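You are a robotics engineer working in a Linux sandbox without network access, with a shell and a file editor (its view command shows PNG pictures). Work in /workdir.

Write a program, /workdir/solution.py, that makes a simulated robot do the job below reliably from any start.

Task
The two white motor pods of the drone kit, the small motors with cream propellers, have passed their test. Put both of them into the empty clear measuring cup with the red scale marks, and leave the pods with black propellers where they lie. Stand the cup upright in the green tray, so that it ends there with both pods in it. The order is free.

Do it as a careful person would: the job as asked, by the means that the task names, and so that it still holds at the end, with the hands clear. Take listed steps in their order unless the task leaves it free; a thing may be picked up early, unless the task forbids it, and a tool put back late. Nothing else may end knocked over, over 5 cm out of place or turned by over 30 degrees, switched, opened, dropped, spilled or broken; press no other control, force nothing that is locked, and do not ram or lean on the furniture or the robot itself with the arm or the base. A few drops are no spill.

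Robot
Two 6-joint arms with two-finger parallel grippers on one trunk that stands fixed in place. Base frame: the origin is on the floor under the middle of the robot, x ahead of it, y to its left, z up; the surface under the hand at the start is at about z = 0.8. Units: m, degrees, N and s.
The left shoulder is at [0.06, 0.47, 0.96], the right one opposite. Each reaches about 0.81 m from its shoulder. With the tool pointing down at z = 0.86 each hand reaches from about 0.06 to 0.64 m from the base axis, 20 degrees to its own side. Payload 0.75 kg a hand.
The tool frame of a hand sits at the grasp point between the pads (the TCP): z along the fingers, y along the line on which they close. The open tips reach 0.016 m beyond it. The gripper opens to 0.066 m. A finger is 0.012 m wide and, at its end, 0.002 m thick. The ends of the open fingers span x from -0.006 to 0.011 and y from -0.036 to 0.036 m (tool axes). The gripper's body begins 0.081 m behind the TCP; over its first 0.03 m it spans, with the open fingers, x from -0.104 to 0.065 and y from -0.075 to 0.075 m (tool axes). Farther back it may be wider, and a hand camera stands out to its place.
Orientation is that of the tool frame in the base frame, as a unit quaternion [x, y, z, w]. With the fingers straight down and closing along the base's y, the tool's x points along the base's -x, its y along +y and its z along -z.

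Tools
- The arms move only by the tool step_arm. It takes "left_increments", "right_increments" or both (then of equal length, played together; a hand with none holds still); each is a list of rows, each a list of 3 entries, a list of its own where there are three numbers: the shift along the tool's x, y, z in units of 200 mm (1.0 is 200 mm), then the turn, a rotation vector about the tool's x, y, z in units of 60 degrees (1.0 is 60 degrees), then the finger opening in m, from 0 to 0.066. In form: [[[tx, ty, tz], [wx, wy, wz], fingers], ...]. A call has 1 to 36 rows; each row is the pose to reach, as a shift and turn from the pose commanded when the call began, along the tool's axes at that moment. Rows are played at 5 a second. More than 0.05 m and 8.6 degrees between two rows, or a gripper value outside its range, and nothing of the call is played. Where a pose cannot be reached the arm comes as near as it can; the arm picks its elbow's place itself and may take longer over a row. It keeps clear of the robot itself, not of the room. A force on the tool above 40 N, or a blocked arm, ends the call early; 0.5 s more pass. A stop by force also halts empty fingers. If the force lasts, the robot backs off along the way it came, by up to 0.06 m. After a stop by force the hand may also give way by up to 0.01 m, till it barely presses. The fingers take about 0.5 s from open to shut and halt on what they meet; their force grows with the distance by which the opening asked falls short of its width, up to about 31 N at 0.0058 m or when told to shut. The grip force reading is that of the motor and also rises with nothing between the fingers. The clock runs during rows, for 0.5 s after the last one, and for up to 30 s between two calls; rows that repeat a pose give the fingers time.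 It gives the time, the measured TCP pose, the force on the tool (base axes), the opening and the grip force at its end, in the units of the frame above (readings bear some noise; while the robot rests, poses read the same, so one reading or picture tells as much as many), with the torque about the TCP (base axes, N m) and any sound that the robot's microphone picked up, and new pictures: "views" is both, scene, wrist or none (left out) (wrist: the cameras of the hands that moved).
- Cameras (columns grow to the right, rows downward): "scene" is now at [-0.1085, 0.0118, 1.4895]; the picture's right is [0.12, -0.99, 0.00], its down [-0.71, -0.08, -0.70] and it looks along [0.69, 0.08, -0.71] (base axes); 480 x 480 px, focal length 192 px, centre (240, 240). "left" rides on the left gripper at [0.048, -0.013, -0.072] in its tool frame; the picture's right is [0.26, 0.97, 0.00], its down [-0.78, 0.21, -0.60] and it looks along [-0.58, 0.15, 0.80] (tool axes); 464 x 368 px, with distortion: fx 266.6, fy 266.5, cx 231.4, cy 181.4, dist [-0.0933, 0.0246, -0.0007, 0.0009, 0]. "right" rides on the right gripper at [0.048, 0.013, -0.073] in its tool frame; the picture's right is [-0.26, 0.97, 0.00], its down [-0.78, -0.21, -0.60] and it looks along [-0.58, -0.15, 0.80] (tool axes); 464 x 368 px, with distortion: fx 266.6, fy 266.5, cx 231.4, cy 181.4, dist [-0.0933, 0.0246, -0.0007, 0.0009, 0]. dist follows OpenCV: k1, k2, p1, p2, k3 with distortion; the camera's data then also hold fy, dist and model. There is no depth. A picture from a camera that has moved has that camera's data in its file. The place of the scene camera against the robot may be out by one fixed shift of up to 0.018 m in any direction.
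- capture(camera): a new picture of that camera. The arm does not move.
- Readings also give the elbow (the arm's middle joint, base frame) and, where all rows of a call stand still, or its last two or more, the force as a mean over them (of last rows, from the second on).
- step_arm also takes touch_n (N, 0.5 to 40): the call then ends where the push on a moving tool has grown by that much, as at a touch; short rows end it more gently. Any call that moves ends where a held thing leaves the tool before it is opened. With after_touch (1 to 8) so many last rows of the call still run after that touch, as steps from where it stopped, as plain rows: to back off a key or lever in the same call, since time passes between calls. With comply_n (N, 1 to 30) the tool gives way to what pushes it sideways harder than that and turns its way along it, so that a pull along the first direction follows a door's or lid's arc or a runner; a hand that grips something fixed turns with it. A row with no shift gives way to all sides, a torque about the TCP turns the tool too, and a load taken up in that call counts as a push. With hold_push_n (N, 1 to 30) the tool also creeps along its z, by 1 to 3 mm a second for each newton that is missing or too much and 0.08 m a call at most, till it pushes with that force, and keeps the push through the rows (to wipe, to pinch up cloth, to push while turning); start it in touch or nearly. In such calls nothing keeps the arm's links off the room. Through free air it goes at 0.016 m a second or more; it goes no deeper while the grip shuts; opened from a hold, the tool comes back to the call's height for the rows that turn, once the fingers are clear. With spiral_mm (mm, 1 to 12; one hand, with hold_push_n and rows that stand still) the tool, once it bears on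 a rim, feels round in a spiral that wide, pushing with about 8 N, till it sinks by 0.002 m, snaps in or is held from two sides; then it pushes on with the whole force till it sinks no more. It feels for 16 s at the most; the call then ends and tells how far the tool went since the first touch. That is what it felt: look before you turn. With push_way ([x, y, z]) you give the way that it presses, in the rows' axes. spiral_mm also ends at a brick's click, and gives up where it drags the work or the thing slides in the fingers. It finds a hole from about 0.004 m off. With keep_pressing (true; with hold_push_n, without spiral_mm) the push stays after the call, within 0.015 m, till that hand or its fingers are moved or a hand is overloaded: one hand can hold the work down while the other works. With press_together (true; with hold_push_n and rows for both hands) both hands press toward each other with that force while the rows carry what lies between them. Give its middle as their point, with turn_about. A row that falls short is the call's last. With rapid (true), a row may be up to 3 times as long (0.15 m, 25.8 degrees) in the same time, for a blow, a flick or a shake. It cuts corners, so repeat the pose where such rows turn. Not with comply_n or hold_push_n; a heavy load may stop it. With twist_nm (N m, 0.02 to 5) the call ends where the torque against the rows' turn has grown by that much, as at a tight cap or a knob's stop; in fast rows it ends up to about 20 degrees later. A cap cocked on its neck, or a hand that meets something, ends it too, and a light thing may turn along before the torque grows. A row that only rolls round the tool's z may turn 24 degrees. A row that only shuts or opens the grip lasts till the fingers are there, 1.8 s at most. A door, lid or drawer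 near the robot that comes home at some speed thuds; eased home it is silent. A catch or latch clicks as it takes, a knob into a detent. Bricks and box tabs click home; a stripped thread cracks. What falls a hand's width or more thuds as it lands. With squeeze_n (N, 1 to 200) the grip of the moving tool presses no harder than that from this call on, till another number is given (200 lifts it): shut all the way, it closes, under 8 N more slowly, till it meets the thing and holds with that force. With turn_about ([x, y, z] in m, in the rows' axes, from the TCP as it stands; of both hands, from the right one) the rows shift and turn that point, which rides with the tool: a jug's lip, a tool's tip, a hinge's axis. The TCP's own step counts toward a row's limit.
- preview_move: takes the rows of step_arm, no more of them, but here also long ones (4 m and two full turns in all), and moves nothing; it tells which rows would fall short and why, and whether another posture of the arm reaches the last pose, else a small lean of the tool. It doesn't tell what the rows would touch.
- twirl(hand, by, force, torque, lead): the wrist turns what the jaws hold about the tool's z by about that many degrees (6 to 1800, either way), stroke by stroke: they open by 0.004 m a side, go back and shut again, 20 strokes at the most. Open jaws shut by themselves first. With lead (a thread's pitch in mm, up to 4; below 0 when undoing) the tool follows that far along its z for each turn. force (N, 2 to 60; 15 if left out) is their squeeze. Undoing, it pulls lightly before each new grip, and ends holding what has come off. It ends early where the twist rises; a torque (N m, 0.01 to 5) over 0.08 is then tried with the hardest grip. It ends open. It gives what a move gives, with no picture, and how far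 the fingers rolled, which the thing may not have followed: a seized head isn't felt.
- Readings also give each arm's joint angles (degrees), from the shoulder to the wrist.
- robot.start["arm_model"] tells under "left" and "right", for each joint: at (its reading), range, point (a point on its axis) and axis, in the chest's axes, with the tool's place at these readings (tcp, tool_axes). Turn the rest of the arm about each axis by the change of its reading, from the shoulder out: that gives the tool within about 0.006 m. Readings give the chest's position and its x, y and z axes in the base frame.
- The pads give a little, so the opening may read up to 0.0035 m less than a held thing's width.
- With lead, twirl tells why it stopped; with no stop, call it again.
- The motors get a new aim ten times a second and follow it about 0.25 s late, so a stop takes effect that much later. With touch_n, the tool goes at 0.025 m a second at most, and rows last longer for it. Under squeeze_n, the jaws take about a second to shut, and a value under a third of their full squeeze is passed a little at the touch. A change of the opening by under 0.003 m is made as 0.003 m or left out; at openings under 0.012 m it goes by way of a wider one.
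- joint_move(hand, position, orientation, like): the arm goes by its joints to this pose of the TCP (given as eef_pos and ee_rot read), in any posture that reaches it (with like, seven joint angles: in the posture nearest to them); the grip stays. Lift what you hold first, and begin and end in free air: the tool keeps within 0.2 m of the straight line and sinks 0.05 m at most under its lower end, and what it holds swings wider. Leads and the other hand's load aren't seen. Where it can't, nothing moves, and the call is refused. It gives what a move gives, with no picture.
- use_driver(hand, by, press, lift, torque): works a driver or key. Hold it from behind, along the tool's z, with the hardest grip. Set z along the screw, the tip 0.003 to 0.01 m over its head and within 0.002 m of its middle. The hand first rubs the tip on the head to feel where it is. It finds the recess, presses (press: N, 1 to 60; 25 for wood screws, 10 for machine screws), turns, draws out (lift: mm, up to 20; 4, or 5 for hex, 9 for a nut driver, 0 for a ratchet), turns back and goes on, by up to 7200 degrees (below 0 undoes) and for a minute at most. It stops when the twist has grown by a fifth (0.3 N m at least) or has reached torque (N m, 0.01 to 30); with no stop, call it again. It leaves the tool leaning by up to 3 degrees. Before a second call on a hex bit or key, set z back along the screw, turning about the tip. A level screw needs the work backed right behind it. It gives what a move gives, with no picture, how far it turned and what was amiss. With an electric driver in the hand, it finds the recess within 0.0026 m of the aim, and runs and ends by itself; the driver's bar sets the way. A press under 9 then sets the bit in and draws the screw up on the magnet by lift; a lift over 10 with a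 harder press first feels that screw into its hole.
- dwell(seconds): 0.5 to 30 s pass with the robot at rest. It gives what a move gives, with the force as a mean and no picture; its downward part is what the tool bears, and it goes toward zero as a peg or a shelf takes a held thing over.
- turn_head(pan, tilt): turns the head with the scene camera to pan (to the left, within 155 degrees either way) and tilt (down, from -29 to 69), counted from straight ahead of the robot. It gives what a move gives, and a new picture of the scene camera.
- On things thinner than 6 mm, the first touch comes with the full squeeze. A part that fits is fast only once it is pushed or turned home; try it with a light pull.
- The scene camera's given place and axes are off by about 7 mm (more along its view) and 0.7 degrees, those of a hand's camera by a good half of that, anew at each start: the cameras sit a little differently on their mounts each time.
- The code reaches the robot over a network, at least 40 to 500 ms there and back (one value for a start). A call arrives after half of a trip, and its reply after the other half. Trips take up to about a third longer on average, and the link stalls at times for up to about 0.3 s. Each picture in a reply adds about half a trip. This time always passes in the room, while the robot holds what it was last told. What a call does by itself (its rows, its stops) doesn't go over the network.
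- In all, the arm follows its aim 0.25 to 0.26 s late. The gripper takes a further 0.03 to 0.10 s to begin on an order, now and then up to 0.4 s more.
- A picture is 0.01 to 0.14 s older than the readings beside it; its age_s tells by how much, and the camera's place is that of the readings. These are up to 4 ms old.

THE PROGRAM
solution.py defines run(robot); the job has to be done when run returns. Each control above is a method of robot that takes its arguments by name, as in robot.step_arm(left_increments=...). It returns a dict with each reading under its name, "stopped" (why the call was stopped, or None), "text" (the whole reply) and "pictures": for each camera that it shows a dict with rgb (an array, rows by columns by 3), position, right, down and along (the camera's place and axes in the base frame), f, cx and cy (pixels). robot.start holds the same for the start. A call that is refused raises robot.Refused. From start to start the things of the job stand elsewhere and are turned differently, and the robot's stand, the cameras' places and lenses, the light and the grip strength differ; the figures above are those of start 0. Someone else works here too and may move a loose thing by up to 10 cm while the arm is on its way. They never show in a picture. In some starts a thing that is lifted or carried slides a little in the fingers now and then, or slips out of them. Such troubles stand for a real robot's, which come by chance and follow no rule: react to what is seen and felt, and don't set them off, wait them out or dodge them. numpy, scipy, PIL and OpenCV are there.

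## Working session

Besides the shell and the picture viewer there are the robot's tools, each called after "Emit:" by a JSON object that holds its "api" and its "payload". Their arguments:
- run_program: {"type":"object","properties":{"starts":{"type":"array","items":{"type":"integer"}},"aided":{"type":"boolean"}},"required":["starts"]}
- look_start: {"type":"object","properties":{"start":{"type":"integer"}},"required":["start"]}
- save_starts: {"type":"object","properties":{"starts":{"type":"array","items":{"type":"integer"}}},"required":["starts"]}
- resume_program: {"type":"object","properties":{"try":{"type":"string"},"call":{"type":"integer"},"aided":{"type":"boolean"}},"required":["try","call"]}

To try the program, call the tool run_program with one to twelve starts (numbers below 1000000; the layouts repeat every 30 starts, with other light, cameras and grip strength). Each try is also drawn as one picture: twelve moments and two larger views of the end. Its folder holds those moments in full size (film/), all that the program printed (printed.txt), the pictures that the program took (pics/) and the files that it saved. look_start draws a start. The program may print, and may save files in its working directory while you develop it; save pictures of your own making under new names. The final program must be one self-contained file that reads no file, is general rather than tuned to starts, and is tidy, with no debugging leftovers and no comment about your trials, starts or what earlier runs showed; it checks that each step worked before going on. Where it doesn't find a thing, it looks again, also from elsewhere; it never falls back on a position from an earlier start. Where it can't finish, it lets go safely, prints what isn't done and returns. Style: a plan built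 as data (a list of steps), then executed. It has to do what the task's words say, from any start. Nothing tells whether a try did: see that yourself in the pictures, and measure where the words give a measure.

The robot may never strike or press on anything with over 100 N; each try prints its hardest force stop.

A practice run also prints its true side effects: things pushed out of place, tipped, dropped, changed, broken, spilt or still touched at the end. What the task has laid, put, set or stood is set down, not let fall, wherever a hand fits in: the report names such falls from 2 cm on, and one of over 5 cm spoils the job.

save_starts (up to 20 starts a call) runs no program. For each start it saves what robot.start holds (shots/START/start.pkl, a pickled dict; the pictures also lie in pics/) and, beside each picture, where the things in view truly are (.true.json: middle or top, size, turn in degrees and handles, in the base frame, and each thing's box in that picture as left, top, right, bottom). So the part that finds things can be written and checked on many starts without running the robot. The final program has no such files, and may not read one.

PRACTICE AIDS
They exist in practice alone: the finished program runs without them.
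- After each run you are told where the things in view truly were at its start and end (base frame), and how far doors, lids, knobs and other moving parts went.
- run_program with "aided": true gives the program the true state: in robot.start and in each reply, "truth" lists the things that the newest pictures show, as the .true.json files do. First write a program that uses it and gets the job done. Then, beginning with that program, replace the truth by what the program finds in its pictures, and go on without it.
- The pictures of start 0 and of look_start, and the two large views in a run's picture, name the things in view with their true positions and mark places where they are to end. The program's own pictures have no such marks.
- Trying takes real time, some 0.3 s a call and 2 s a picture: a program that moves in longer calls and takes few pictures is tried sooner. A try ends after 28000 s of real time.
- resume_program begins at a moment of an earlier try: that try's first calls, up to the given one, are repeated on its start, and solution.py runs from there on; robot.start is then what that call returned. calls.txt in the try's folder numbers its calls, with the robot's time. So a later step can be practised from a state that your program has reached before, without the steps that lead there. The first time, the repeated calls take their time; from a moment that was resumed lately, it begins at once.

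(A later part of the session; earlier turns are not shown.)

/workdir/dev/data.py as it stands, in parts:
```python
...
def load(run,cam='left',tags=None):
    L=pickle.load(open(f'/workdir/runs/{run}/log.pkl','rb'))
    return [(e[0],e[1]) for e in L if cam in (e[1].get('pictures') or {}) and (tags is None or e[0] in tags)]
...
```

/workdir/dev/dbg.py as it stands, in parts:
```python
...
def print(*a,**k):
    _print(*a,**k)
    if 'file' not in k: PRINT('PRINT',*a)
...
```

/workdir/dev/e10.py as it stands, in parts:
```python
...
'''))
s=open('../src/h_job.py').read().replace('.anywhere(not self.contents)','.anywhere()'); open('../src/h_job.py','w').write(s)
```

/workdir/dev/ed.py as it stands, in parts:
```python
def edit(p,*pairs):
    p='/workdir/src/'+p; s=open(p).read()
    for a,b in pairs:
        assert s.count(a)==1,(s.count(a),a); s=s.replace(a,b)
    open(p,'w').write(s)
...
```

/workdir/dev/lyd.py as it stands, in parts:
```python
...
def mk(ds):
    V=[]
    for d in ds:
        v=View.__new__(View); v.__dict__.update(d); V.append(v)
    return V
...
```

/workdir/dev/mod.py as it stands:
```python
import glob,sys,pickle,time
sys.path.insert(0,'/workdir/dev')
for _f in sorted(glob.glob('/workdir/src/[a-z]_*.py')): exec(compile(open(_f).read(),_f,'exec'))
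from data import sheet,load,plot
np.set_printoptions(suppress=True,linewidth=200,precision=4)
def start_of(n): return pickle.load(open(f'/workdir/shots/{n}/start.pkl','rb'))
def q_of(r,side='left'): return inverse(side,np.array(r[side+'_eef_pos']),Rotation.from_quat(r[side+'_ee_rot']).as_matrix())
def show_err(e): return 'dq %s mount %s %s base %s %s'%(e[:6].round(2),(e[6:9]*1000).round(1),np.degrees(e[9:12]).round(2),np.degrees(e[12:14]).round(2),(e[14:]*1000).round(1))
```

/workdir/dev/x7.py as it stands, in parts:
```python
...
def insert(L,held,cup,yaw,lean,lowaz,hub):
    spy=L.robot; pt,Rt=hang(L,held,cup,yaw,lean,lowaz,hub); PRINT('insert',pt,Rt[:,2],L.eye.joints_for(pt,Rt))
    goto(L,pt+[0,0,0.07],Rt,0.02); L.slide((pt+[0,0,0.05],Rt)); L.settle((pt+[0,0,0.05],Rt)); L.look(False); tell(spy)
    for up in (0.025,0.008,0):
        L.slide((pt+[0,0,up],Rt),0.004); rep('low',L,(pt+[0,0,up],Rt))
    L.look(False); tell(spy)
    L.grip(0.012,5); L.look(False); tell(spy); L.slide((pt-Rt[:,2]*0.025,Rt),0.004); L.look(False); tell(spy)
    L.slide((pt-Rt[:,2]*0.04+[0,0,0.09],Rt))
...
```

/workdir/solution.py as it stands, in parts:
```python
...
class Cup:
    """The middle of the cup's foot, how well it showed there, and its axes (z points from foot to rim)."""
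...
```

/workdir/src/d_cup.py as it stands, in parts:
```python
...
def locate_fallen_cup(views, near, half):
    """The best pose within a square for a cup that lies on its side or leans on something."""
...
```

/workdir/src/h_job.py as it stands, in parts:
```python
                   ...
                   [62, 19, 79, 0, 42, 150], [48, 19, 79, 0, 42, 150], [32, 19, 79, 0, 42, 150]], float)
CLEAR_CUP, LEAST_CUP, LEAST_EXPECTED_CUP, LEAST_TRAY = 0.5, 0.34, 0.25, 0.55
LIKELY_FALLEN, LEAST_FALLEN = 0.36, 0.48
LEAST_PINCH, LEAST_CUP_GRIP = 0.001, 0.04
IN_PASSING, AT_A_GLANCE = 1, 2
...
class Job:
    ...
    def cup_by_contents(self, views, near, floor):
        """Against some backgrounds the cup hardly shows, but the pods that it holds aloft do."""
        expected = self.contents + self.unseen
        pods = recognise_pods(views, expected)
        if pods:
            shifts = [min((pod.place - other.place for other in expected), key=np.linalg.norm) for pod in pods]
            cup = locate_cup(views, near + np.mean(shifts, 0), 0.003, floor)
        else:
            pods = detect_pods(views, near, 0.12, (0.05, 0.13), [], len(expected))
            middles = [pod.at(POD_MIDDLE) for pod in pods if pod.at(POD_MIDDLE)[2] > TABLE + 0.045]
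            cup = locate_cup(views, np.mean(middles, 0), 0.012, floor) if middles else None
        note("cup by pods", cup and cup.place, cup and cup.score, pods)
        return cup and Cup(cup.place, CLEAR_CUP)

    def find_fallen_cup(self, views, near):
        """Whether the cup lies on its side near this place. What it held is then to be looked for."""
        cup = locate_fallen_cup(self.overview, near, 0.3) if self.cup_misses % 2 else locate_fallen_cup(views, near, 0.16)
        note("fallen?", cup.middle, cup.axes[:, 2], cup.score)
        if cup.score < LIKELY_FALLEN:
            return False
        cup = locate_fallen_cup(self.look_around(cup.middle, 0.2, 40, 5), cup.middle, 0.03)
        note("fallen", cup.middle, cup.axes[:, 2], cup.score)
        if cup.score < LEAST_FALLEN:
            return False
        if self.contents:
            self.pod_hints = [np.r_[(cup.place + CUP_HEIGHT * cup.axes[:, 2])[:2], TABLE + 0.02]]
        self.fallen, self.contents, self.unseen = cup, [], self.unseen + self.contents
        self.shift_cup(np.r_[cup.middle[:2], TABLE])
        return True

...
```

```bash
cd /workdir; cat src/g_plans.py; cat dev/knock.py; cat dev/mk.sh
```

```text
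# ---------------------------------------------------------------- choosing grasps and releases

PINCH_OPENING, RELEASE_OPENING, BODY_OPENING, STAND_OFF = 0.016, 0.010, 0.024, 0.03


def clearance(places, axes, opening, balls):
    """For each tool pose the least distance between the hand and these balls."""
    if not len(balls) or not len(places):
        return np.full(len(places), 1.0)
    return np.array([(hand_clearance((balls[:, :3] - place) @ frame, opening) - balls[:, 3]).min()
                     for place, frame in zip(places, axes)])


def grasp_clearance(place, axes, opening, width, balls):
    """The least distance between the hand and these balls while it comes in open and shuts to this width."""
    way_in = place - np.linspace(0, STAND_OFF, 3)[:, None] * axes[:, 2]
    shutting = [clearance([place], [axes], gap, balls)[0] for gap in np.arange(width, opening, 0.005)]
    return min(*shutting, clearance(way_in, [axes] * 3, opening, balls).min())


def grasp_room(arm, places, axes):
    """Joint room for coming in to these tool poses and lifting from them."""
    return np.min([arm.ease(places + way, axes) for way in (0.0, -STAND_OFF * axes[..., 2], 0.07 * UP)], 0)


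def plan_pinch(arm, pod, obstacles, least_gap):
    """The tool pose that pinches a pod's guard with the body in view of the camera, or None.

    Best is one end of the guard, taken squarely. Fingers that come askew turn the pod into line as they shut.
    """
    end, where, slant, depth, skew = every([-1, 1], [0, 45, 48, 51], np.arange(10, 181, 5), [0.004, 0.005, 0.006],
                                           np.arange(-36, 37, 12))
    ahead, closing = turn(2, -end * slant)[..., 0], -end[:, None] * UP
    square = pod.axes @ np.stack([np.cross(closing, ahead), closing, ahead], -1)
    axes, pinched = turn(2, skew) @ square, pod.at(guard_arc(end * where))
    places = pinched + (depth - TIP)[:, None] * axes[..., 2]
    fingers, body = hand_heights(places, axes, PINCH_OPENING)
    appeal = 500 * depth - 0.15 * np.minimum(np.abs(where - 48), 12) - 0.044 * np.abs(slant - 90) - 0.25 * np.abs(skew)
    fine = np.flatnonzero((fingers > 0.003) & (body > 0.025) & (axes[:, 2, 2] < -0.1) & ((where > 0) | (slant > 130)))
    room = grasp_room(arm, places[fine], axes[fine])
    appeal[fine] += 0.25 * np.minimum(room, 16)
    best, best_score = None, -np.inf
    for n in sorted(fine[room > 3], key=lambda n: -appeal[n]):
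        if appeal[n] + 8 < best_score:
            break
        shut = pinched[n] + (depth[n] - TIP) * square[n, :, 2]
        own = min(clearance([places[n]], [axes[n]], PINCH_OPENING, pod.balls())[0],
                  clearance([shut], [square[n]], 0.003, pod.balls()[25:])[0])
        others = grasp_clearance(places[n], axes[n], PINCH_OPENING, 0.003, obstacles)
        score = appeal[n] + 1000 * min(others, 0.005) + 1500 * min(own, 0.002)
        if others > least_gap and own > -0.002 and score > best_score:
            best, best_score = (places[n], axes[n]), score
    return best


def plan_lay_down(arm, held, near, obstacles):
    """The tool pose that lays a pod, held by its body, on its side at a free spot near a place, or None."""
    x, y, azimuth, tilt, roll = every(*[np.arange(-0.1, 0.11, 0.05)] * 2, np.arange(0, 360, 20),
                                      np.arange(0, 71, 10), [0, 180])
    spots, axes = np.c_[near[0] + x, near[1] + y, TABLE + 0 * x], tool_axes(azimuth, tilt, roll)
    places, rise = spots - axes @ held.at(POD_MIDDLE), axes[:, 2] @ held.axes
    fingers, body = hand_heights(places, axes, BODY_OPENING)
    lowest = (axes[:, 2] @ held.balls()[:-16, :3].T - held.balls()[:-16, 3]).min(1) + places[:, 2] - TABLE
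    lift = 0.004 - np.min([fingers, body - 0.022, lowest], 0)
    places[:, 2] += lift
    apart = cKDTree(obstacles[:, :2]).query(spots[:, :2])[0]
    fine = np.flatnonzero((rise[:, 2] > -0.5 * np.maximum(rise[:, 0], 0)) & (lift < 0.03) & (apart > 0.045))
    room = grasp_room(arm, places[fine], axes[fine])
    cost = 100 * np.hypot(x, y)[fine] + 500 * (lowest + lift)[fine] - 10 * rise[fine, 0] - np.minimum(room, 20)
    for n in fine[room > 6][np.argsort(cost[room > 6])]:
        if grasp_clearance(places[n], axes[n], BODY_OPENING, 0.011, obstacles) > 0.008:
            return places[n], axes[n]
    return None


def plan_turn_over(arm, pod, obstacles, least_gap):
    """Tool poses that take a pod by its body and lay it on its side, or None."""
    around, slant, roll = every(np.arange(0, 360, 15), np.arange(20, 91, 10), [0, 180])
    axes = pod.axes @ turn(2, around) @ turn(1, slant) @ turn(2, roll)
    places = pod.at(-0.033 * UP) + (0.011 - TIP) * axes[..., 2]
    fingers, body = hand_heights(places, axes, BODY_OPENING)
    room = np.where((fingers > 0.003) & (body > 0.025), grasp_room(arm, places, axes), -90)
    others = np.r_[obstacles, pod.balls()[pod_balls(0)[:, 3] < 0.003]]
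    cost = np.abs(around - 180) + np.abs(slant - 50) - 3 * np.minimum(room, 12)
    for n in sorted(np.flatnonzero(room > 3), key=cost.__getitem__):
        start = places[n], axes[n]
        if grasp_clearance(*start, BODY_OPENING, 0.011, others) > least_gap:
            if end := plan_lay_down(arm, pod.carried(undone(start)), pod.place, obstacles):
                return start, end
    return None


def plan_lift(pod, obstacles):
    """The upward direction in which a pod comes free of its neighbours best."""
    azimuth, tilt = every(np.arange(0, 360, 30), [0, 12, 24, 36])
    ways = (turn(2, azimuth) @ turn(1, tilt))[..., 2]
    if not len(obstacles):
        return UP
    balls, tree = pod.balls(), cKDTree(obstacles[:, :3])
    apart, nearest = tree.query(balls[:, :3] + ways[:, None, None] * np.linspace(0.003, 0.045, 15)[:, None, None])
    gaps = (apart - balls[:, 3] - obstacles[nearest, 3]).min(-1)
    return ways[np.argmax(np.minimum(gaps, 0.004).mean(1) - 0.00002 * tilt)]


BALL_SIZES, FINE_ELBOW = np.array([1.2, 2.2, 4.0, 5.8]), 32.0


def rest_heights(contents):
    """For balls of each size, on a millimetre grid round the cup's axis: the height at which they come to rest."""
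    x, y = np.meshgrid(np.arange(-110, 111.0), np.arange(-110, 111.0), indexing="ij")
    out, maps = np.hypot(x, y), []
    foot, rim, top = 1000 * (CUP_FOOT - CUP_WALL), 1000 * (CUP_RIM - CUP_WALL), 1000 * CUP_HEIGHT
    for size in BALL_SIZES + 0.5:
        on_rim = top + 0.8 * np.sqrt(np.maximum(size ** 2 - np.maximum(np.abs(out - rim - 0.5) - 0.5, 0) ** 2, 0))
        height = np.where(out < rim - size, (out + size - foot) * top / (rim - foot),
                          np.where(out < rim + 1 + size, on_rim, 0))
        for ball in contents:
            overlap = (size + ball[3]) ** 2 - (x - ball[0]) ** 2 - (y - ball[1]) ** 2
            height = np.where(overlap > 0, np.maximum(height, ball[2] + 0.8 * np.sqrt(np.abs(overlap))), height)
        maps.append(height)
    return np.array(maps, np.float32)


class Release:
    """Finds how a held pod (given in the tool frame) sinks deepest into the cup, beside what is already there."""

    def __init__(self, arm, held, cup, contents, obstacles):
        self.arm, self.held, self.cup, self.contents, self.obstacles = arm, held, cup, contents, obstacles
        heights = rest_heights(1000 * (balls_of(contents) - np.r_[cup.place, 0]))
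        self.windows = np.lib.stride_tricks.sliding_window_view(heights, (35, 35), (1, 2))
        back, across, side = every([0.001, 0.004, 0.007, 0.01, 0.014, 0.018, 0.024], np.linspace(-1, 1, 5), [-1, 1])
        half, outer = (np.interp(back, FINGER[:, 0], FINGER[:, n]) for n in (1, 3))
        fingers = np.c_[across * (half - 0.001), side * (RELEASE_OPENING / 2 + outer - 0.0014), TIP - back,
                        0 * back + 0.0012]
        self.balance = held.at(POD_BALANCE)
        self.balls = 1000 * (np.r_[held.balls(), fingers] - np.r_[self.balance, 0])

    def room(self, axes, places=None):
        """Joint room with these tool axes, down into the cup and out again; fine moves need a bent elbow."""
        places = self.cup.place + 0.07 * UP - axes @ self.balance if places is None else places
        room = np.min([self.arm.ease(places + way, axes, FINE_ELBOW)
                       for way in (0.0, 0.05 * UP, -0.04 * axes[..., 2])], 0)
        return np.where((hand_heights(places, axes, RELEASE_OPENING)[1] > 0.025) & (axes[..., 2, 2] < -0.17), room, -90)

    def sink(self, axes):
        """For these tool axes: the cost (about the pod's height in millimetres) of the best place, and that place."""
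        points = self.balls[:, :3] @ axes.T
        cell, size = np.rint(points[:, :2]).astype(int) + 110 - 17, np.abs(self.balls[:, 3:] - BALL_SIZES).argmin(1)
        height = (self.windows[size, cell[:, 0], cell[:, 1]] - points[:, 2, None, None].astype(np.float32)).max(0)
        height = cv2.GaussianBlur(height, (0, 0), 1.2)
        x, y = np.mgrid[-17:18, -17:18]
        middle = 1000 * axes @ (self.held.at(POD_MIDDLE) - self.balance)
        cost = height + 0.5 * middle[2] + np.maximum(np.hypot(x, y) - 14, 0)
        cost += np.maximum(np.hypot(x + middle[0], y + middle[1]) - 14, 0)
        best = np.unravel_index(cost.argmin(), cost.shape)
        return cost[best], self.cup.place + np.array([x[best], y[best], height[best]]) / 1000 - axes @ self.balance

    def best(self, axes, extra):
        """The best tool pose with one of these tool axes, each with an extra cost."""
        near = self.room(axes) > -2
        if near.any():
            axes, (costs, places) = axes[near], map(np.array, zip(*map(self.sink, axes[near])))
            room = self.room(axes, places)
            costs = costs + extra[near] + 0.06 * np.maximum(12 - room, 0) ** 2
            for n in sorted(np.flatnonzero(room > 0), key=costs.__getitem__):
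                way_out = [places[n], places[n] - 0.04 * axes[n, :, 2]]
                if clearance(way_out, [axes[n]] * 2, RELEASE_OPENING, self.obstacles).min() > 0.01:
                    return places[n], axes[n]
        raise Trouble("no way to bring a pod into the cup")

    def anywhere(self):
        """The best pose of all. The second guard is to lie beside the first, not on it, so leave room to turn."""
        yaw, forth, sideways = every(np.arange(0, 360, 10), np.radians(np.arange(-32, 33, 8)),
                                     np.radians(np.arange(-42, 47, 8)))
        hand = np.sign(self.held.axes[1, 2])
        axes = turn(2, yaw) @ spin(np.c_[-hand * sideways, forth, 0 * yaw]) @ self.held.axes.T
        if self.contents:
            guard = self.contents[0].axes[:, 0]
            apart = np.abs((yaw - np.degrees(np.arctan2(guard[1], guard[0])) + 180) % 360 - 180)
            return self.best(axes, 0.25 * np.clip(65 - apart, 0, 30))
        later = np.min([self.room(turn(2, hand * degrees) @ axes) for degrees in (-80, -50)], 0)
        return self.best(axes, 0.3 * np.clip(14 - later, 0, 30))

    def near(self, axes, degrees):
        """The best pose with tool axes close to these."""
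        turns = np.radians(np.transpose(every(*[[-degrees, 0, degrees]] * 3)))
        return self.best(spin(turns) @ axes, 4 * np.linalg.norm(turns, axis=1))


CUP_LIFT = TRAY_HEIGHT + 0.016


def plan_carry(arm, cup, goal, contents, obstacles, walls):
    """Tool poses that take the cup from the side and set it down at the goal, turned as suits the arm."""
    height, tilt, roll, azimuth = every([0.04, 0.046, 0.052], np.arange(35, 76, 5), [0, 180], np.arange(0, 360, 10))
    axes = tool_axes(azimuth, tilt, roll)
    ends = [place + height[:, None] * UP for place in (cup.place, goal)]
    rooms = [np.min([arm.ease(places + way, axes) for way in (0.0, CUP_LIFT * UP, -0.06 * axes[..., 2])], 0)
             for places in ends]
    rooms[0][hand_heights(ends[0], axes, WIDE_OPEN)[1] < 0.012] = -90
    own, found = balls_of([cup] + contents), []
    for n in np.flatnonzero(rooms[0] > 4):
        way_in = ends[0][n] - np.arange(0, 0.07, 0.015)[:, None] * axes[n, :, 2]
        gap = min(clearance(way_in, [axes[n]] * 5, WIDE_OPEN, np.r_[own, obstacles]).min(),
                  clearance(way_in[:1], [axes[n]], 2 * cup_radius(height[n]), balls_of(contents))[0] + 0.001)
        for m in range(n - n % 36, n - n % 36 + 36):
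            turned = abs((azimuth[m] - azimuth[n] + 180) % 360 - 180)
            if gap > -0.001 and rooms[1][m] > 2 and turned <= 90:
                score = (2000 * min(gap, 0.004) + 0.3 * min(rooms[0][n], 15) + 0.4 * min(rooms[1][m], 15)
                         + 100 * height[n])
                found.append((score - 0.02 * turned, n, m))
    for _, n, m in sorted(found, reverse=True)[:3000]:
        start, end = (ends[0][n] + CUP_LIFT * UP, axes[n]), (ends[1][m] + CUP_LIFT * UP, axes[m])
        way = arm.eye.joints_for(*between(start, end, np.linspace(0, 1, 40)))
        if joint_room(way).min() > 2 and np.abs(np.diff(way, axis=0)).max() < 9:
            if clearance([ends[1][m]], [axes[m]], WIDE_OPEN, walls)[0] > 0.004:
                return (ends[0][n], axes[n]), (ends[1][m], axes[m])
    raise Trouble("no way to carry the cup to the tray")


def plan_righting(arm, cup, goal, obstacles):
    """Tool poses that take a fallen cup from above and stand it on the goal."""
    height, tilt, roll, skew = every([0.04, 0.046, 0.052, 0.06], np.arange(25, 81, 5), [0, 180],
                                     np.arange(-30, 31, 15))
    places, axes = cup.place + height[:, None] * cup.axes[:, 2], cup.axes @ tool_axes(skew, tilt, roll)
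    room = np.min([arm.ease(places + way, axes) for way in (0.0, 0.09 * UP, -0.06 * axes[..., 2])], 0)
    fingers, body = hand_heights(places, axes, WIDE_OPEN)
    best, best_score = None, -np.inf
    for n in np.flatnonzero((room > 3) & (fingers > 0.002) & (body > 0.012)):
        way_in = places[n] - np.arange(0, 0.07, 0.015)[:, None] * axes[n, :, 2]
        gap = clearance(way_in, [axes[n]] * 5, WIDE_OPEN, np.r_[cup.balls(), obstacles]).min()
        end, ends = goal + height[n] * UP, tool_axes(np.arange(0, 360, 10), tilt[n], roll[n])
        end_room = np.min([arm.ease(end + way, ends) for way in (0 * ends[..., 2], 0.07 * UP, -0.06 * ends[..., 2])], 0)
        end_gap = clearance([end] * len(ends), ends, WIDE_OPEN, obstacles)
        swing = np.abs(arm.eye.joints_for(end, ends) - arm.eye.joints_for(places[n], axes[n])).max(1)
        score = (2000 * np.minimum(np.minimum(gap, end_gap), 0.004) + 0.3 * min(room[n], 15)
                 + 0.3 * np.minimum(end_room, 15) - 0.01 * swing - 0.15 * abs(skew[n]) - 100 * abs(height[n] - 0.046))
        score[(end_room < 3) | (end_gap < 0.001) | (hand_heights(end, ends, WIDE_OPEN)[1] < 0.012)] = -np.inf
        if gap > -0.001 and score.max() > best_score:
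            best, best_score = ((places[n], axes[n]), (end, ends[score.argmax()])), score.max()
    return best
# ---- practice only: knock the cup over once
KN=dict(done=False)
def _knock(job):
    KN['done']=True; arm=job.arm; seed=int(round(abs(STATE['spy'].start['left_eef_pos'][0])*1e4))
    rng=np.random.default_rng(seed+SALT); c=job.cup.place
    for _ in range(200):
        h=rng.uniform(0,360); d=turn(2,h)[:,0]
        if not 0.24<(c+0.12*d)[0]<0.52: continue
        a,b=c-0.055*d+0.062*UP,c+0.022*d+0.062*UP
        A=tool_axes(np.arange(0,360,10),12.0,0.0); room=np.min([arm.ease(p+0*A[...,2],A) for p in (a,b,a+0.1*UP)],0)
        if room.max()>8: break
    A=A[room.argmax()]; job.get_clear(); arm.opening=0.0
    arm.travel(arm.eye.joints_for(a+0.09*UP,A)); arm.slide((a,A)); arm.slide((b,A),0.012); arm.rise(); arm.grip(WIDE_OPEN)
    STATE['spy'].capture(camera='scene'); PRINT('FAULT knock toward',round(h)); tell(STATE['spy'],('measuring cup','pass tray'))
def _when(job):
    k=WHEN[int(round(abs(STATE['spy'].start['left_eef_pos'][1])*1e4))%len(WHEN)]
    if KN['done'] or job.cup is None or job.tray is None or job.carry is not None or job.held is not None: return False
    return k=='bench' or (k=='tray' and job.cup_stood()) or (k=='pod' and job.loaded(1))
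PLAN.insert(5,('knock',lambda job: not _when(job),_knock,2))
_rc=Job.right_cup
def _spy_rc(self):
    try: _rc(self)
    finally:
        STATE['spy'].capture(camera='scene'); PRINT('after righting, goal',self.cup_hint); tell(STATE['spy'],('measuring cup',))
        if STOP_AFTER and self.cup is None and any(t['name']=='measuring cup' and t.get('tilt',0)<5 for t in STATE['spy'].truth): PLAN[:]=PLAN[-1:]
PLAN[:]=[(a,b,_spy_rc if c is _rc else c,d) for a,b,c,d in PLAN]
#!/bin/sh
cd /workdir/dev; cat ../src/[a-y]_*.py xlib.py "$@" > ../solution.py
```

```bash
cd /workdir/dev; ls ../runs/057_start506; python lyd.py /tmp/ly57.pkl 057; cat ly9.py; cat kl.sh; N=70 ./kl.sh 057_start506 | cut -c1-220
```

```text
calls.txt
eye.pkl
film
film.png
log.pkl
out.txt
pics
printed.txt
solution.py
start.pkl
057_start506 123 cup 0.46 [ 0.35 -0.05] [0.331, -0.057, 0.844] 0
057_start506 156 cup 0.21 [ 0.38 -0.04] [0.381, -0.074, 0.845] 72
057_start506 166 cup 0.28 [ 0.42 -0.08] [0.381, -0.074, 0.845] 72
057_start506 187 cup 0.33 [ 0.38 -0.08] [0.381, -0.074, 0.845] 72
057_start506 201 cup 0.18 [ 0.41 -0.08] [0.381, -0.074, 0.845] 72
057_start506 242 cup 0.21 [ 0.41 -0.09] [0.381, -0.074, 0.845] 72
057_start506 280 cup 0.2 [ 0.42 -0.08] [0.381, -0.074, 0.845] 72
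057_start506 328 cup 0.21 [ 0.35 -0.05] [0.315, -0.045, 0.842] 102
057_start506 339 fallen 0.34 [ 0.33 -0.05] [0.315, -0.045, 0.842] 102
057_start506 369 cup 0.18 [ 0.35 -0.05] [0.315, -0.045, 0.842] 102
057_start506 398 cup 0.24 [ 0.35 -0.05] [0.315, -0.045, 0.842] 102
057_start506 427 cup 0.21 [ 0.35 -0.05] [0.315, -0.045, 0.842] 102
057_start506 438 fallen 0.35 [ 0.58 -0.16] [0.315, -0.045, 0.842] 102
057_start506 469 cup 0.2 [ 0.35 -0.05] [0.315, -0.045, 0.842] 102
057_start506 498 cup 0.23 [ 0.35 -0.05] [0.315, -0.045, 0.842] 102
057_start506 510 fallen 0.34 [ 0.6  -0.18] [0.315, -0.045, 0.842] 102
057_start506 540 cup 0.2 [ 0.35 -0.05] [0.315, -0.045, 0.842] 102
057_start506 551 fallen 0.34 [ 0.34 -0.04] [0.315, -0.045, 0.842] 102
057_start506 581 cup 0.22 [ 0.35 -0.05] [0.315, -0.045, 0.842] 102
057_start506 593 fallen 0.34 [ 0.6  -0.17] [0.315, -0.045, 0.842] 102
057_start506 624 cup 0.22 [ 0.35 -0.05] [0.315, -0.045, 0.842] 102
057_start506 652 cup 0.21 [ 0.35 -0.05] [0.315, -0.045, 0.842] 102
057_start506 663 fallen 0.36 [ 0.58 -0.16] [0.315, -0.045, 0.842] 102
057_start507 63 cup 0.24 [0.3  0.01] [0.317, 0.085, 0.827] 86
057_start507 74 fallen 0.66 [0.3  0.08] [0.317, 0.085, 0.827] 86
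057_start507 177 cup 0.45 [ 0.4  -0.15] [0.42, -0.139, 0.844] 0
057_start507 215 cup 0.43 [ 0.4  -0.15] [0.42, -0.135, 0.844] 0
057_start508 60 cup 0.28 [ 0.42 -0.02] [0.461, -0.064, 0.827] 86
057_start508 71 fallen 0.63 [ 0.46 -0.06] [0.461, -0.064, 0.827] 86
057_start508 329 cup 0.33 [ 0.31 -0.17] [0.312, -0.167, 0.844] 0
057_start508 391 cup 0.28 [ 0.31 -0.17] [0.312, -0.167, 0.844] 0
057_start509 487 cup 0.47 [ 0.34 -0.12] [0.342, -0.128, 0.844] 0
057_start509 674 cup 0.4 [ 0.33 -0.13] [0.342, -0.128, 0.844] 0
057_start510 232 cup 0.44 [ 0.34 -0.13] [0.325, -0.136, 0.844] 0
057_start511 212 cup 0.48 [ 0.31 -0.12] [0.328, -0.135, 0.844] 0
057_start511 245 cup 0.42 [ 0.32 -0.14] [0.328, -0.135, 0.844] 0
from ly8 import *
t=time.process_time()
for name,views,near,true,h in S:
    c=locate_fallen_cup(views,near,0.16); a=c.axes[:,2]
    print(name,'%.2f'%c.score,((c.middle-true)*1000).round(),round((np.degrees(np.arctan2(a[1],a[0]))-h+180)%360-180),round(np.degrees(np.arccos(a[2]))),end=' | ')
print('\ncpu',(time.process_time()-t)/len(S))
for name,views,near in N:
    c=locate_fallen_cup(views,near,0.16); print(name,'%.2f'%c.score,end=' | ')
#!/bin/sh
for r in "$@"; do echo "== $r"; awk '/FAULT/{f=1} f' ../runs/$r/out.txt | grep -E "FAULT|'tilt'|fallen|[0-9] cup \[|shut on|lowered|after right|STOPPED|SHORT|Error|PRINT|pods at" | grep -v "STEP\|pass tray" | sed -E "s/'size': \[[^]]*\], //; s/'name': 'measuring cup', //; s/([0-9]\.[0-9]{3})[0-9]+/\1/g; s/  +/ /g; s/lately.*//; s/, 'foot_top.*//; s/PRINT Trying to [^:]*:/!!/; s/ t[0-9]+//; s/'centre': //; s/'yaw': [-0-9.]*, //" | cut -c1-90 | head -${N:-24} | tr '\n' '|'; echo; done
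== 057_start506
FAULT knock toward 294| {[0.381, -0.074, 0.845], 'tilt': 72|!! the cup may have been moved.|156 cup [ 0.282 -0.081 0.803 ] 0.214 |!! the cup has been moved.|166 cup [0.368 0.007 0.8 ] 0.275 |!! the cup may have been move
```

```bash
cd /workdir/dev; cat > /tmp/t1.py <<'E'
import sys; sys.path.insert(0,'/workdir/dev')
from lyd import *
D=pickle.load(open('/tmp/ly57.pkl','rb'))
for s in D:
    if s['run']!='057_start506' or s['n']>345: continue
    V=mk(s['views']); c=locate_fallen_cup(V,s['near'],0.16); a=c.axes[:,2]
    print(s['n'],s['kind'],round(s['score'],2),'%.2f'%c.score,((c.middle-s['true']['centre'])*1000).round(),round(np.degrees(np.arctan2(a[1],a[0]))),round(np.degrees(np.arccos(a[2]))), s['true'].get('tilt'))
E
python /tmp/t1.py; awk '/FAULT/{f=1} f' ../runs/057_start506/out.txt | cut -c1-200 | head -60
```

```text
123 cup 0.46 0.32 [134. 117.  -6.] -43 66 0
156 cup 0.21 0.31 [18.  6. -4.] -36 58 72
166 cup 0.28 0.38 [ 9. 15. -6.] -38 64 72
187 cup 0.33 0.48 [25.  2. -3.] -35 55 72
201 cup 0.18 0.32 [ 9. 11. -5.] -33 62 72
242 cup 0.21 0.33 [11.  9. -5.] -32 61 72
280 cup 0.2 0.36 [11. 11. -4.] -34 60 72
328 cup 0.21 0.42 [ 19.   1. -10.] -34 77 102
339 fallen 0.34 0.35 [19.  1. -9.] -33 76 102
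FAULT knock toward 294
    {'name': 'measuring cup', 'centre': [0.381, -0.074, 0.845], 'size': [0.06, 0.058, 0.08], 'yaw': -139.0, 'tilt': 72, 'foot_top_z': [0.794, 0.897]}
    {'name': 'green pass tray', 'size': [0.11, 0.075], 'yaw': -167.0}
    {'name': 'pass tray', 'centre': [0.333, -0.059, 0.811], 'size': [0.12, 0.085, 0.022], 'yaw': -167.0, 'tilt': 0, 'foot_top_z': [0.8, 0.822]}
131 t305 STEP pick up the other white pod
   settle (0.0025,) {} 1.4 calls 0 left [ 0.1 -1.  -0.9]
135 t313 ready <W hub [0.6528 0.1496 0.8036] z [-0.04  0.99 -0.11] b 56 s 0.31> shift 0.001047 0.38
      hub err(tool) [ 34.   11.7 -29. ] axis err [-0.3 -0.   2.3] q [ 35.  44.  68. -30.  38.  61.]
   settle () {} 2.1 calls 2 left [ 1.  -0.5 -0.2]
140 t322 shut 0.0024
      TRUE cup [0.381, -0.074, 0.845] 72 [[274.0, 192.0, 19.0], [21.0, -21.0, 40.0]]
143 t328 held <W hub [0.6543 0.1547 0.9118] z [-0.06  1.   -0.01] b 56 s 0.00> was <W hub [0.6529 0.1516 0.9107] z [-0.05  0.99 -0.1 ] b 56 s 0.00> 0.4855 0.0024
      hub err(tool) [ 35.   12.4 -29.7] axis err [-0.2  0.   0.7] q [ 34.  43.  53. -22.  51.  50.]
143 t328 STEP bring that one over the cup
146 t335 held <W hub [ 0.3875 -0.0057  0.9561] z [-0.84  0.16 -0.51] b 56 s 0.00> was <W hub [ 0.3877 -0.0053  0.9561] z [-0.84  0.16 -0.52] b 56 s 0.00> 0.4498 0.0024
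      hub err(tool) [  7.5  41.4 -27.4] axis err [-0.3  0.1  0.9] q [ 51.  12. 104.  29.  18. 103.]
146 t335 confirm 0.3793 2
PRINT Trying to bring that one over the cup: the cup may have been moved.
146 t335 STEP find the cup and see what is in it
156 t353 cup [ 0.2824 -0.0818  0.803 ] 0.2142 lately [ 0.4209 -0.0234  0.803 ] 0.2685
156 t353 cup by pods [ 0.4193 -0.0752  0.803 ] 0.1056 
      <W hub [ 0.4401 -0.0891  0.8389] z [ 0.85 -0.5   0.19] b -34 s 0.41>
PRINT Trying to find the cup and see what is in it: the cup has been moved.
156 t353 STEP find the cup and see what is in it
166 t376 cup [0.3684 0.0078 0.8   ] 0.2754 lately [ 0.3508 -0.0994  0.8   ] 0.2194
166 t376 cup by pods [ 0.4022 -0.082   0.8   ] 0.1366 
      <W hub [ 0.4398 -0.0883  0.8389] z [ 0.85 -0.5   0.15] b -28 s 0.45 mid [ -2. -13.  43.] com [ 4. -6. 35.] up [ 0.69 -0.71  0.15]>
166 t376 contents 
      <W hub [ 0.4398 -0.0883  0.8389] z [ 0.86 -0.5   0.15] b -28 s 0.45 mid [15. -6. 46.] com [21.  1. 38.] up [ 0.68 -0.71  0.15]>
      TRUE cup [0.381, -0.074, 0.845] 72 [[10.0, -15.0, 158.0], [21.0, -21.0, 40.0]]
166 t376 STEP find the green tray
172 t392 tray [ 0.3467 -0.0516  0.8   ] 15 0.7851
172 t392 STEP bring that one over the cup
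175 t400 held <W hub [ 0.4522 -0.0587  0.9494] z [-0.68  0.65 -0.34] b 56 s 0.00 mid [ 74.  21. 153.] com [ 64.  14. 155.] up [-0.21 -0.92 -0.34]> was <W hub [ 0.459  -0.0626  0.9529] z [-0.77  0.45 -
      hub err(tool) [  6.  -11.2  17.1] axis err [-0.9 -0.2 -0. ] q [44. 36. 63. 32. 49. 89.]
175 t400 confirm 0.6315 2
PRINT Trying to bring that one over the cup: the cup may have been moved.
175 t400 STEP find the cup and see what is in it
187 t426 cup [ 0.2845 -0.0843  0.8   ] 0.3298 lately [ 0.386  -0.0481  0.8   ] 0.2679
187 t426 cup by pods [ 0.4045 -0.0798  0.8   ] 0.08472 
      <W hub [ 0.4399 -0.0886  0.8382] z [ 0.86 -0.47  0.17] b -30 s 0.40 mid [15. -6. 45.] com [21.  0. 37.] up [ 0.69 -0.7   0.17]>
187 t426 contents 
      <W hub [ 0.4399 -0.0885  0.8383] z [ 0.87 -0.47  0.17] b -30 s 0.40 mid [13. -9. 46.] com [18. -2. 37.] up [ 0.69 -0.7   0.17]>
      TRUE cup [0.381, -0.074, 0.845] 72 [[-4.0, -41.0, 134.0], [21.0, -21.0, 40.0]]
187 t426 STEP bring that one over the cup
PRINT Trying to bring that one over the cup: the fingers have closed further.
189 t431 held <W hub [ 0.4769 -0.0483  0.9579] z [ 0.14 -0.42  0.9 ] b 56 s 0.00> was <W hub [ 0.4769 -0.0483  0.9579] z [ 0.14 -0.42  0.9 ] b 56 s 0.00> 0.002172 0.0003
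      hub err(tool) [-11.1  33.7  -7.2] axis err [-47.9  -2.5  24.9] q [  44.   31.   73.   42.   41. -130.]
SOUND 190 heard thud
190 t433 STEP find the cup and see what is in it
201 t458 cup [ 0.2718 -0.0307  0.8   ] 0.1751 lately [ 0.3048 -0.0822  0.8   ] 0.2748
201 t458 cup by pods [ 0.4095 -0.0847  0.8   ] 0.1041 
      <W hub [ 0.4399 -0.0884  0.8386] z [ 0.86 -0.48  0.17] b -30 s 0.38 mid [13. -8. 46.] com [18. -2. 38.] up [ 0.68 -0.71  0.17]>
201 t458 contents 
      <W hub [ 0.4399 -0.0884  0.8386] z [ 0.86 -0.49  0.17] b -30 s 0.38 mid [ 8. -3. 46.] com [14.  3. 38.] up [ 0.68 -0.71  0.17]>
      TRUE cup [0.381, -0.074, 0.845] 72 [[46.0, -61.0, 15.0], [21.0, -21.0, 40.0]]
211 t496 contents 
      <W hub [ 0.4398 -0.0883  0.8387] z [ 0.86 -0.48  0.16] b -30 s 0.39 mid [ 8. -3. 46.] com [13.  3. 38.] up [ 0.68 -0.71  0.16]>
      TRUE cup [0.381, -0.074, 0.845] 72 [[46.0, -61.0, 15.0], [21.0, -21.0, 40.0]]
220 t539 contents 
```

```bash
cd /workdir/runs; grep -H "cup by pods" */out.txt | sed -E 's/\/out.txt:/ /' | awk '{print $1,$2,$NF}' | sort -k3 -n | tr '\n' ';'
```

```text
016_start41 232 [];016_start41 291 [];016_start41 324 [];016_start41 354 [];016_start41 407 [];025_start8 273 [];025_start8 305 [];025_start8 335 [];025_start8 365 [];033_start62 261 [];033_start62 290 [];033_start62 318 [];033_start62 346 [];033_start62 375 [];033_start62 403 [];033_start62 431 [];033_start62 460 [];033_start62 488 [];033_start62 516 [];033_start62 545 [];033_start62 574 [];033_start62 602 [];033_start62 631 [];033_start62 659 [];033_start62 687 [];033_start62 716 [];033_start62 744 [];033_start62 772 [];033_start62 801 [];033_start66 237 [];033_start66 266 [];033_start66 295 [];033_start66 324 [];033_start66 353 [];033_start66 382 [];033_start66 411 [];033_start66 440 [];033_start66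 469 [];033_start66 498 [];033_start66 527 [];033_start66 556 [];033_start66 585 [];033_start66 614 [];033_start66 643 [];033_start66 672 [];033_start66 701 [];033_start66 730 [];033_start66 759 [];033_start66 788 [];057_start506 328 [];057_start506 369 [];057_start506 398 [];057_start506 427 [];057_start506 469 [];057_start506 498 [];057_start506 540 [];057_start506 581 [];057_start506 624 [];057_start506 652 [];057_start506 187 0.08472;057_start506 201 0.1041;057_start506 156 0.1056;057_start506 280 0.1182;057_start506 166 0.1366;057_start506 242 0.1434;018_start41 226 0.2333;019_start33 234 0.2479;029_start11 217 0.2592;048_start316 161 0.2717;032_start71 172 0.275;057_start508 391 0.2762;032_start71 220 0.2808;032_start88 199 0.291;044_start93 209 0.2922;041_start93 318 0.2992;029_start11 155 0.3034;049_start319 172 0.3076;043_start106 244 0.3083;032_start63 213 0.3093;016_start34 186 0.3223;057_start508 329 0.326;016_start41 385 0.3292;041_start93 276 0.3293;044_start97 205 0.3307;032_start63 170 0.3325;016_start41 265 0.3341;048_start311 199 0.3341;031_start88 150 0.3342;021_start55 217 0.3375;041_start93 240 0.3375;048_start316 125 0.3416;029_start33 198 0.3449;048_start317 194 0.345;043_start104 170 0.3455;041_start92 204 0.3466;032_start75 211 0.3468;018_start43 187 0.3481;042_start101 179 0.3502;044_start93 163 0.3512;038_start112 238 0.3595;029_start55 235 0.3601;041_start94 180 0.3601;031_start75 199 0.3604;044_start90 241 0.3618;041_start92 167 0.3631;048_start311 153 0.3638;031_start88 295 0.3653;020_start39 222 0.3674;049_start319 135 0.3692;044_start97 162 0.3693;042_start102 219 0.3696;032_start69 320 0.3697;030_start3 245 0.3701;032_start85 213 0.3718;031_start88 195 0.3725;029_start4 259 0.3751;038_start112 281 0.3787;020_start37 204 0.3798;029_start33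 152 0.3806;057_start508 296 0.3808;030_start3 289 0.3811;032_start75 153 0.3815;033_start67 473 0.3819;033_start67 281 0.3827;032_start88 151 0.3834;043_start104 130 0.3835;030_start2 311 0.3837;042_start98 165 0.3855;025_start2 253 0.3859;033_start67 602 0.3863;029_start55 183 0.3879;031_start73 274 0.3881;042_start103 202 0.3897;033_start67 410 0.3903;034_start62 271 0.3933;038_start108 235 0.3938;033_start60 332 0.3955;042_start101 140 0.3956;033_start67 538 0.3957;044_start98 169 0.3957;041_start93 203 0.396;031_start70 219 0.3966;049_start323 177 0.3968;041_start94 140 0.3989;048_start315 210 0.399;042_start99 286 0.4006;042_start102 179 0.4028;057_start509 674 0.4034;048_start317 158 0.4044;031_start74 185 0.4054;031_start72 222 0.4089;036_start67 329 0.4091;043_start106 200 0.4091;044_start100 195 0.4096;043_start105 180 0.4103;049_start318 205 0.4104;036_start67 197 0.4112;033_start65 304 0.4117;044_start99 203 0.4123;042_start98 208 0.414;029_start4 215 0.4165;033_start67 345 0.4173;020_start49 188 0.4189;038_start109 238 0.4196;032_start64 229 0.4201;057_start511 245 0.4221;042_start100 267 0.4235;042_start99 247 0.424;047_start209 184 0.4246;041_start90 211 0.425;033_start60 224 0.4253;049_start322 199 0.4256;057_start507 215 0.4272;042_start100 195 0.4287;029_start11 186 0.4294;031_start73 224 0.4308;031_start70 172 0.4312;030_start4 203 0.4333;048_start309 207 0.4351;020_start47 184 0.4358;029_start39 243 0.4362;025_start9 241 0.4363;037_start67 235 0.4373;038_start112 188 0.4376;038_start110 225 0.4386;049_start320 170 0.4388;057_start509 313 0.439;049_start324 193 0.4397;048_start310 167 0.4402;041_start95 206 0.4406;042_start98 129 0.4411;044_start98 134 0.4414;057_start510 232 0.4415;016_start0 227 0.4426;030_start2 147 0.443;043_start115 260 0.4433;032_start85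 168 0.4439;019_start43 191 0.4459;030_start3 207 0.4464;048_start315 172 0.4464;057_start509 194 0.4469;049_start320 133 0.4472;032_start64 179 0.4475;043_start100 196 0.4477;043_start116 199 0.4489;038_start107 188 0.4493;038_start108 180 0.4499;034_start62 161 0.4501;020_start40 221 0.4509;029_start8 172 0.452;042_start103 163 0.4523;057_start507 177 0.4532;031_start76 223 0.4551;020_start50 186 0.456;029_start39 200 0.4565;019_start32 205 0.4575;019_start36 207 0.4588;029_start8 216 0.459;038_start113 215 0.4597;049_start321 198 0.4599;038_start109 190 0.4603;057_start506 123 0.4606;043_start105 141 0.4607;038_start110 178 0.4609;042_start99 211 0.4611;036_start67 152 0.4626;021_start56 189 0.4628;049_start323 139 0.464;019_start31 182 0.4653;030_start4 279 0.4654;047_start241 229 0.4657;041_start91 173 0.4659;038_start111 199 0.4675;018_start45 215 0.4676;042_start100 153 0.4693;033_start65 265 0.4695;043_start100 157 0.4707;048_start310 129 0.4715;032_start69 274 0.4718;044_start100 157 0.472;041_start96 165 0.4723;030_start5 260 0.4725;057_start509 487 0.4728;025_start1 273 0.4735;056_start504 207 0.4743;031_start72 174 0.4752;049_start324 154 0.4778;034_start62 206 0.4787;057_start509 144 0.4794;034_start62 336 0.4796;044_start90 193 0.4808;021_start53 189 0.482;031_start75 153 0.4827;057_start511 212 0.4832;021_start51 146 0.4848;052_start438 173 0.4849;043_start114 173 0.4854;041_start95 169 0.4862;038_start107 141 0.4863;031_start76 178 0.4864;042_start97 203 0.4869;033_start67 237 0.4872;047_start209 224 0.4872;044_start114 169 0.488;033_start68 500 0.4884;048_start309 167 0.4914;031_start74 137 0.4916;033_start60 270 0.4949;049_start318 168 0.4972;049_start322 164 0.4989;021_start57 183 0.5164;018_start44 191 0.5191;025_start5 242 0.5321;018_start42 276 0.5328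;021_start52 207 0.5382;029_start56 143 0.5486;019_start35 171 0.5501;029_start56 194 0.5646;021_start54 220 0.5718;025_start6 217 0.5721;021_start51 194 0.5793;016_start46 218 0.5867;
```

```bash
cd /workdir/dev; cp -r ../src /tmp/src_v11a; python - <<'E'
from ed import *
edit('../src/h_job.py',
("CLEAR_CUP, LEAST_CUP, LEAST_EXPECTED_CUP, LEAST_TRAY = 0.5, 0.34, 0.25, 0.55\nLIKELY_FALLEN, LEAST_FALLEN = 0.36, 0.48\n",
 "CLEAR_CUP, LEAST_CUP, LEAST_EXPECTED_CUP, LEAST_FILLED_CUP = 0.5, 0.34, 0.25, 0.17\nLIKELY_FALLEN, LEAST_FALLEN, LEAST_TRAY = 0.36, 0.48, 0.55\n"),
("        return cup and Cup(cup.place, CLEAR_CUP)\n",
 "        return Cup(cup.place, CLEAR_CUP) if cup and cup.score > LEAST_FILLED_CUP else None\n"),
("        cup = locate_fallen_cup(self.overview, near, 0.3) if self.cup_misses % 2 else locate_fallen_cup(views, near, 0.16)\n",
 "        views, half = (self.overview, 0.3) if self.cup_misses % 2 else (views, 0.16)\n        cup = locate_fallen_cup(views, near, half)\n"))
E
python final.py; awk 'length>120{print FILENAME": "FNR": "length}' ../solution.py; cat ed.py
```

```text
2057 lines; longest 120
unused def run
def edit(p,*pairs):
    p='/workdir/src/'+p; s=open(p).read()
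    for a,b in pairs:
        assert s.count(a)==1,(s.count(a),a); s=s.replace(a,b)
    open(p,'w').write(s)
def span(p,a,b,new):
    p='/workdir/src/'+p; s=open(p).read(); i=s.index(a); j=s.index(b,i)
    open(p,'w').write(s[:i]+new+s[j:])
```

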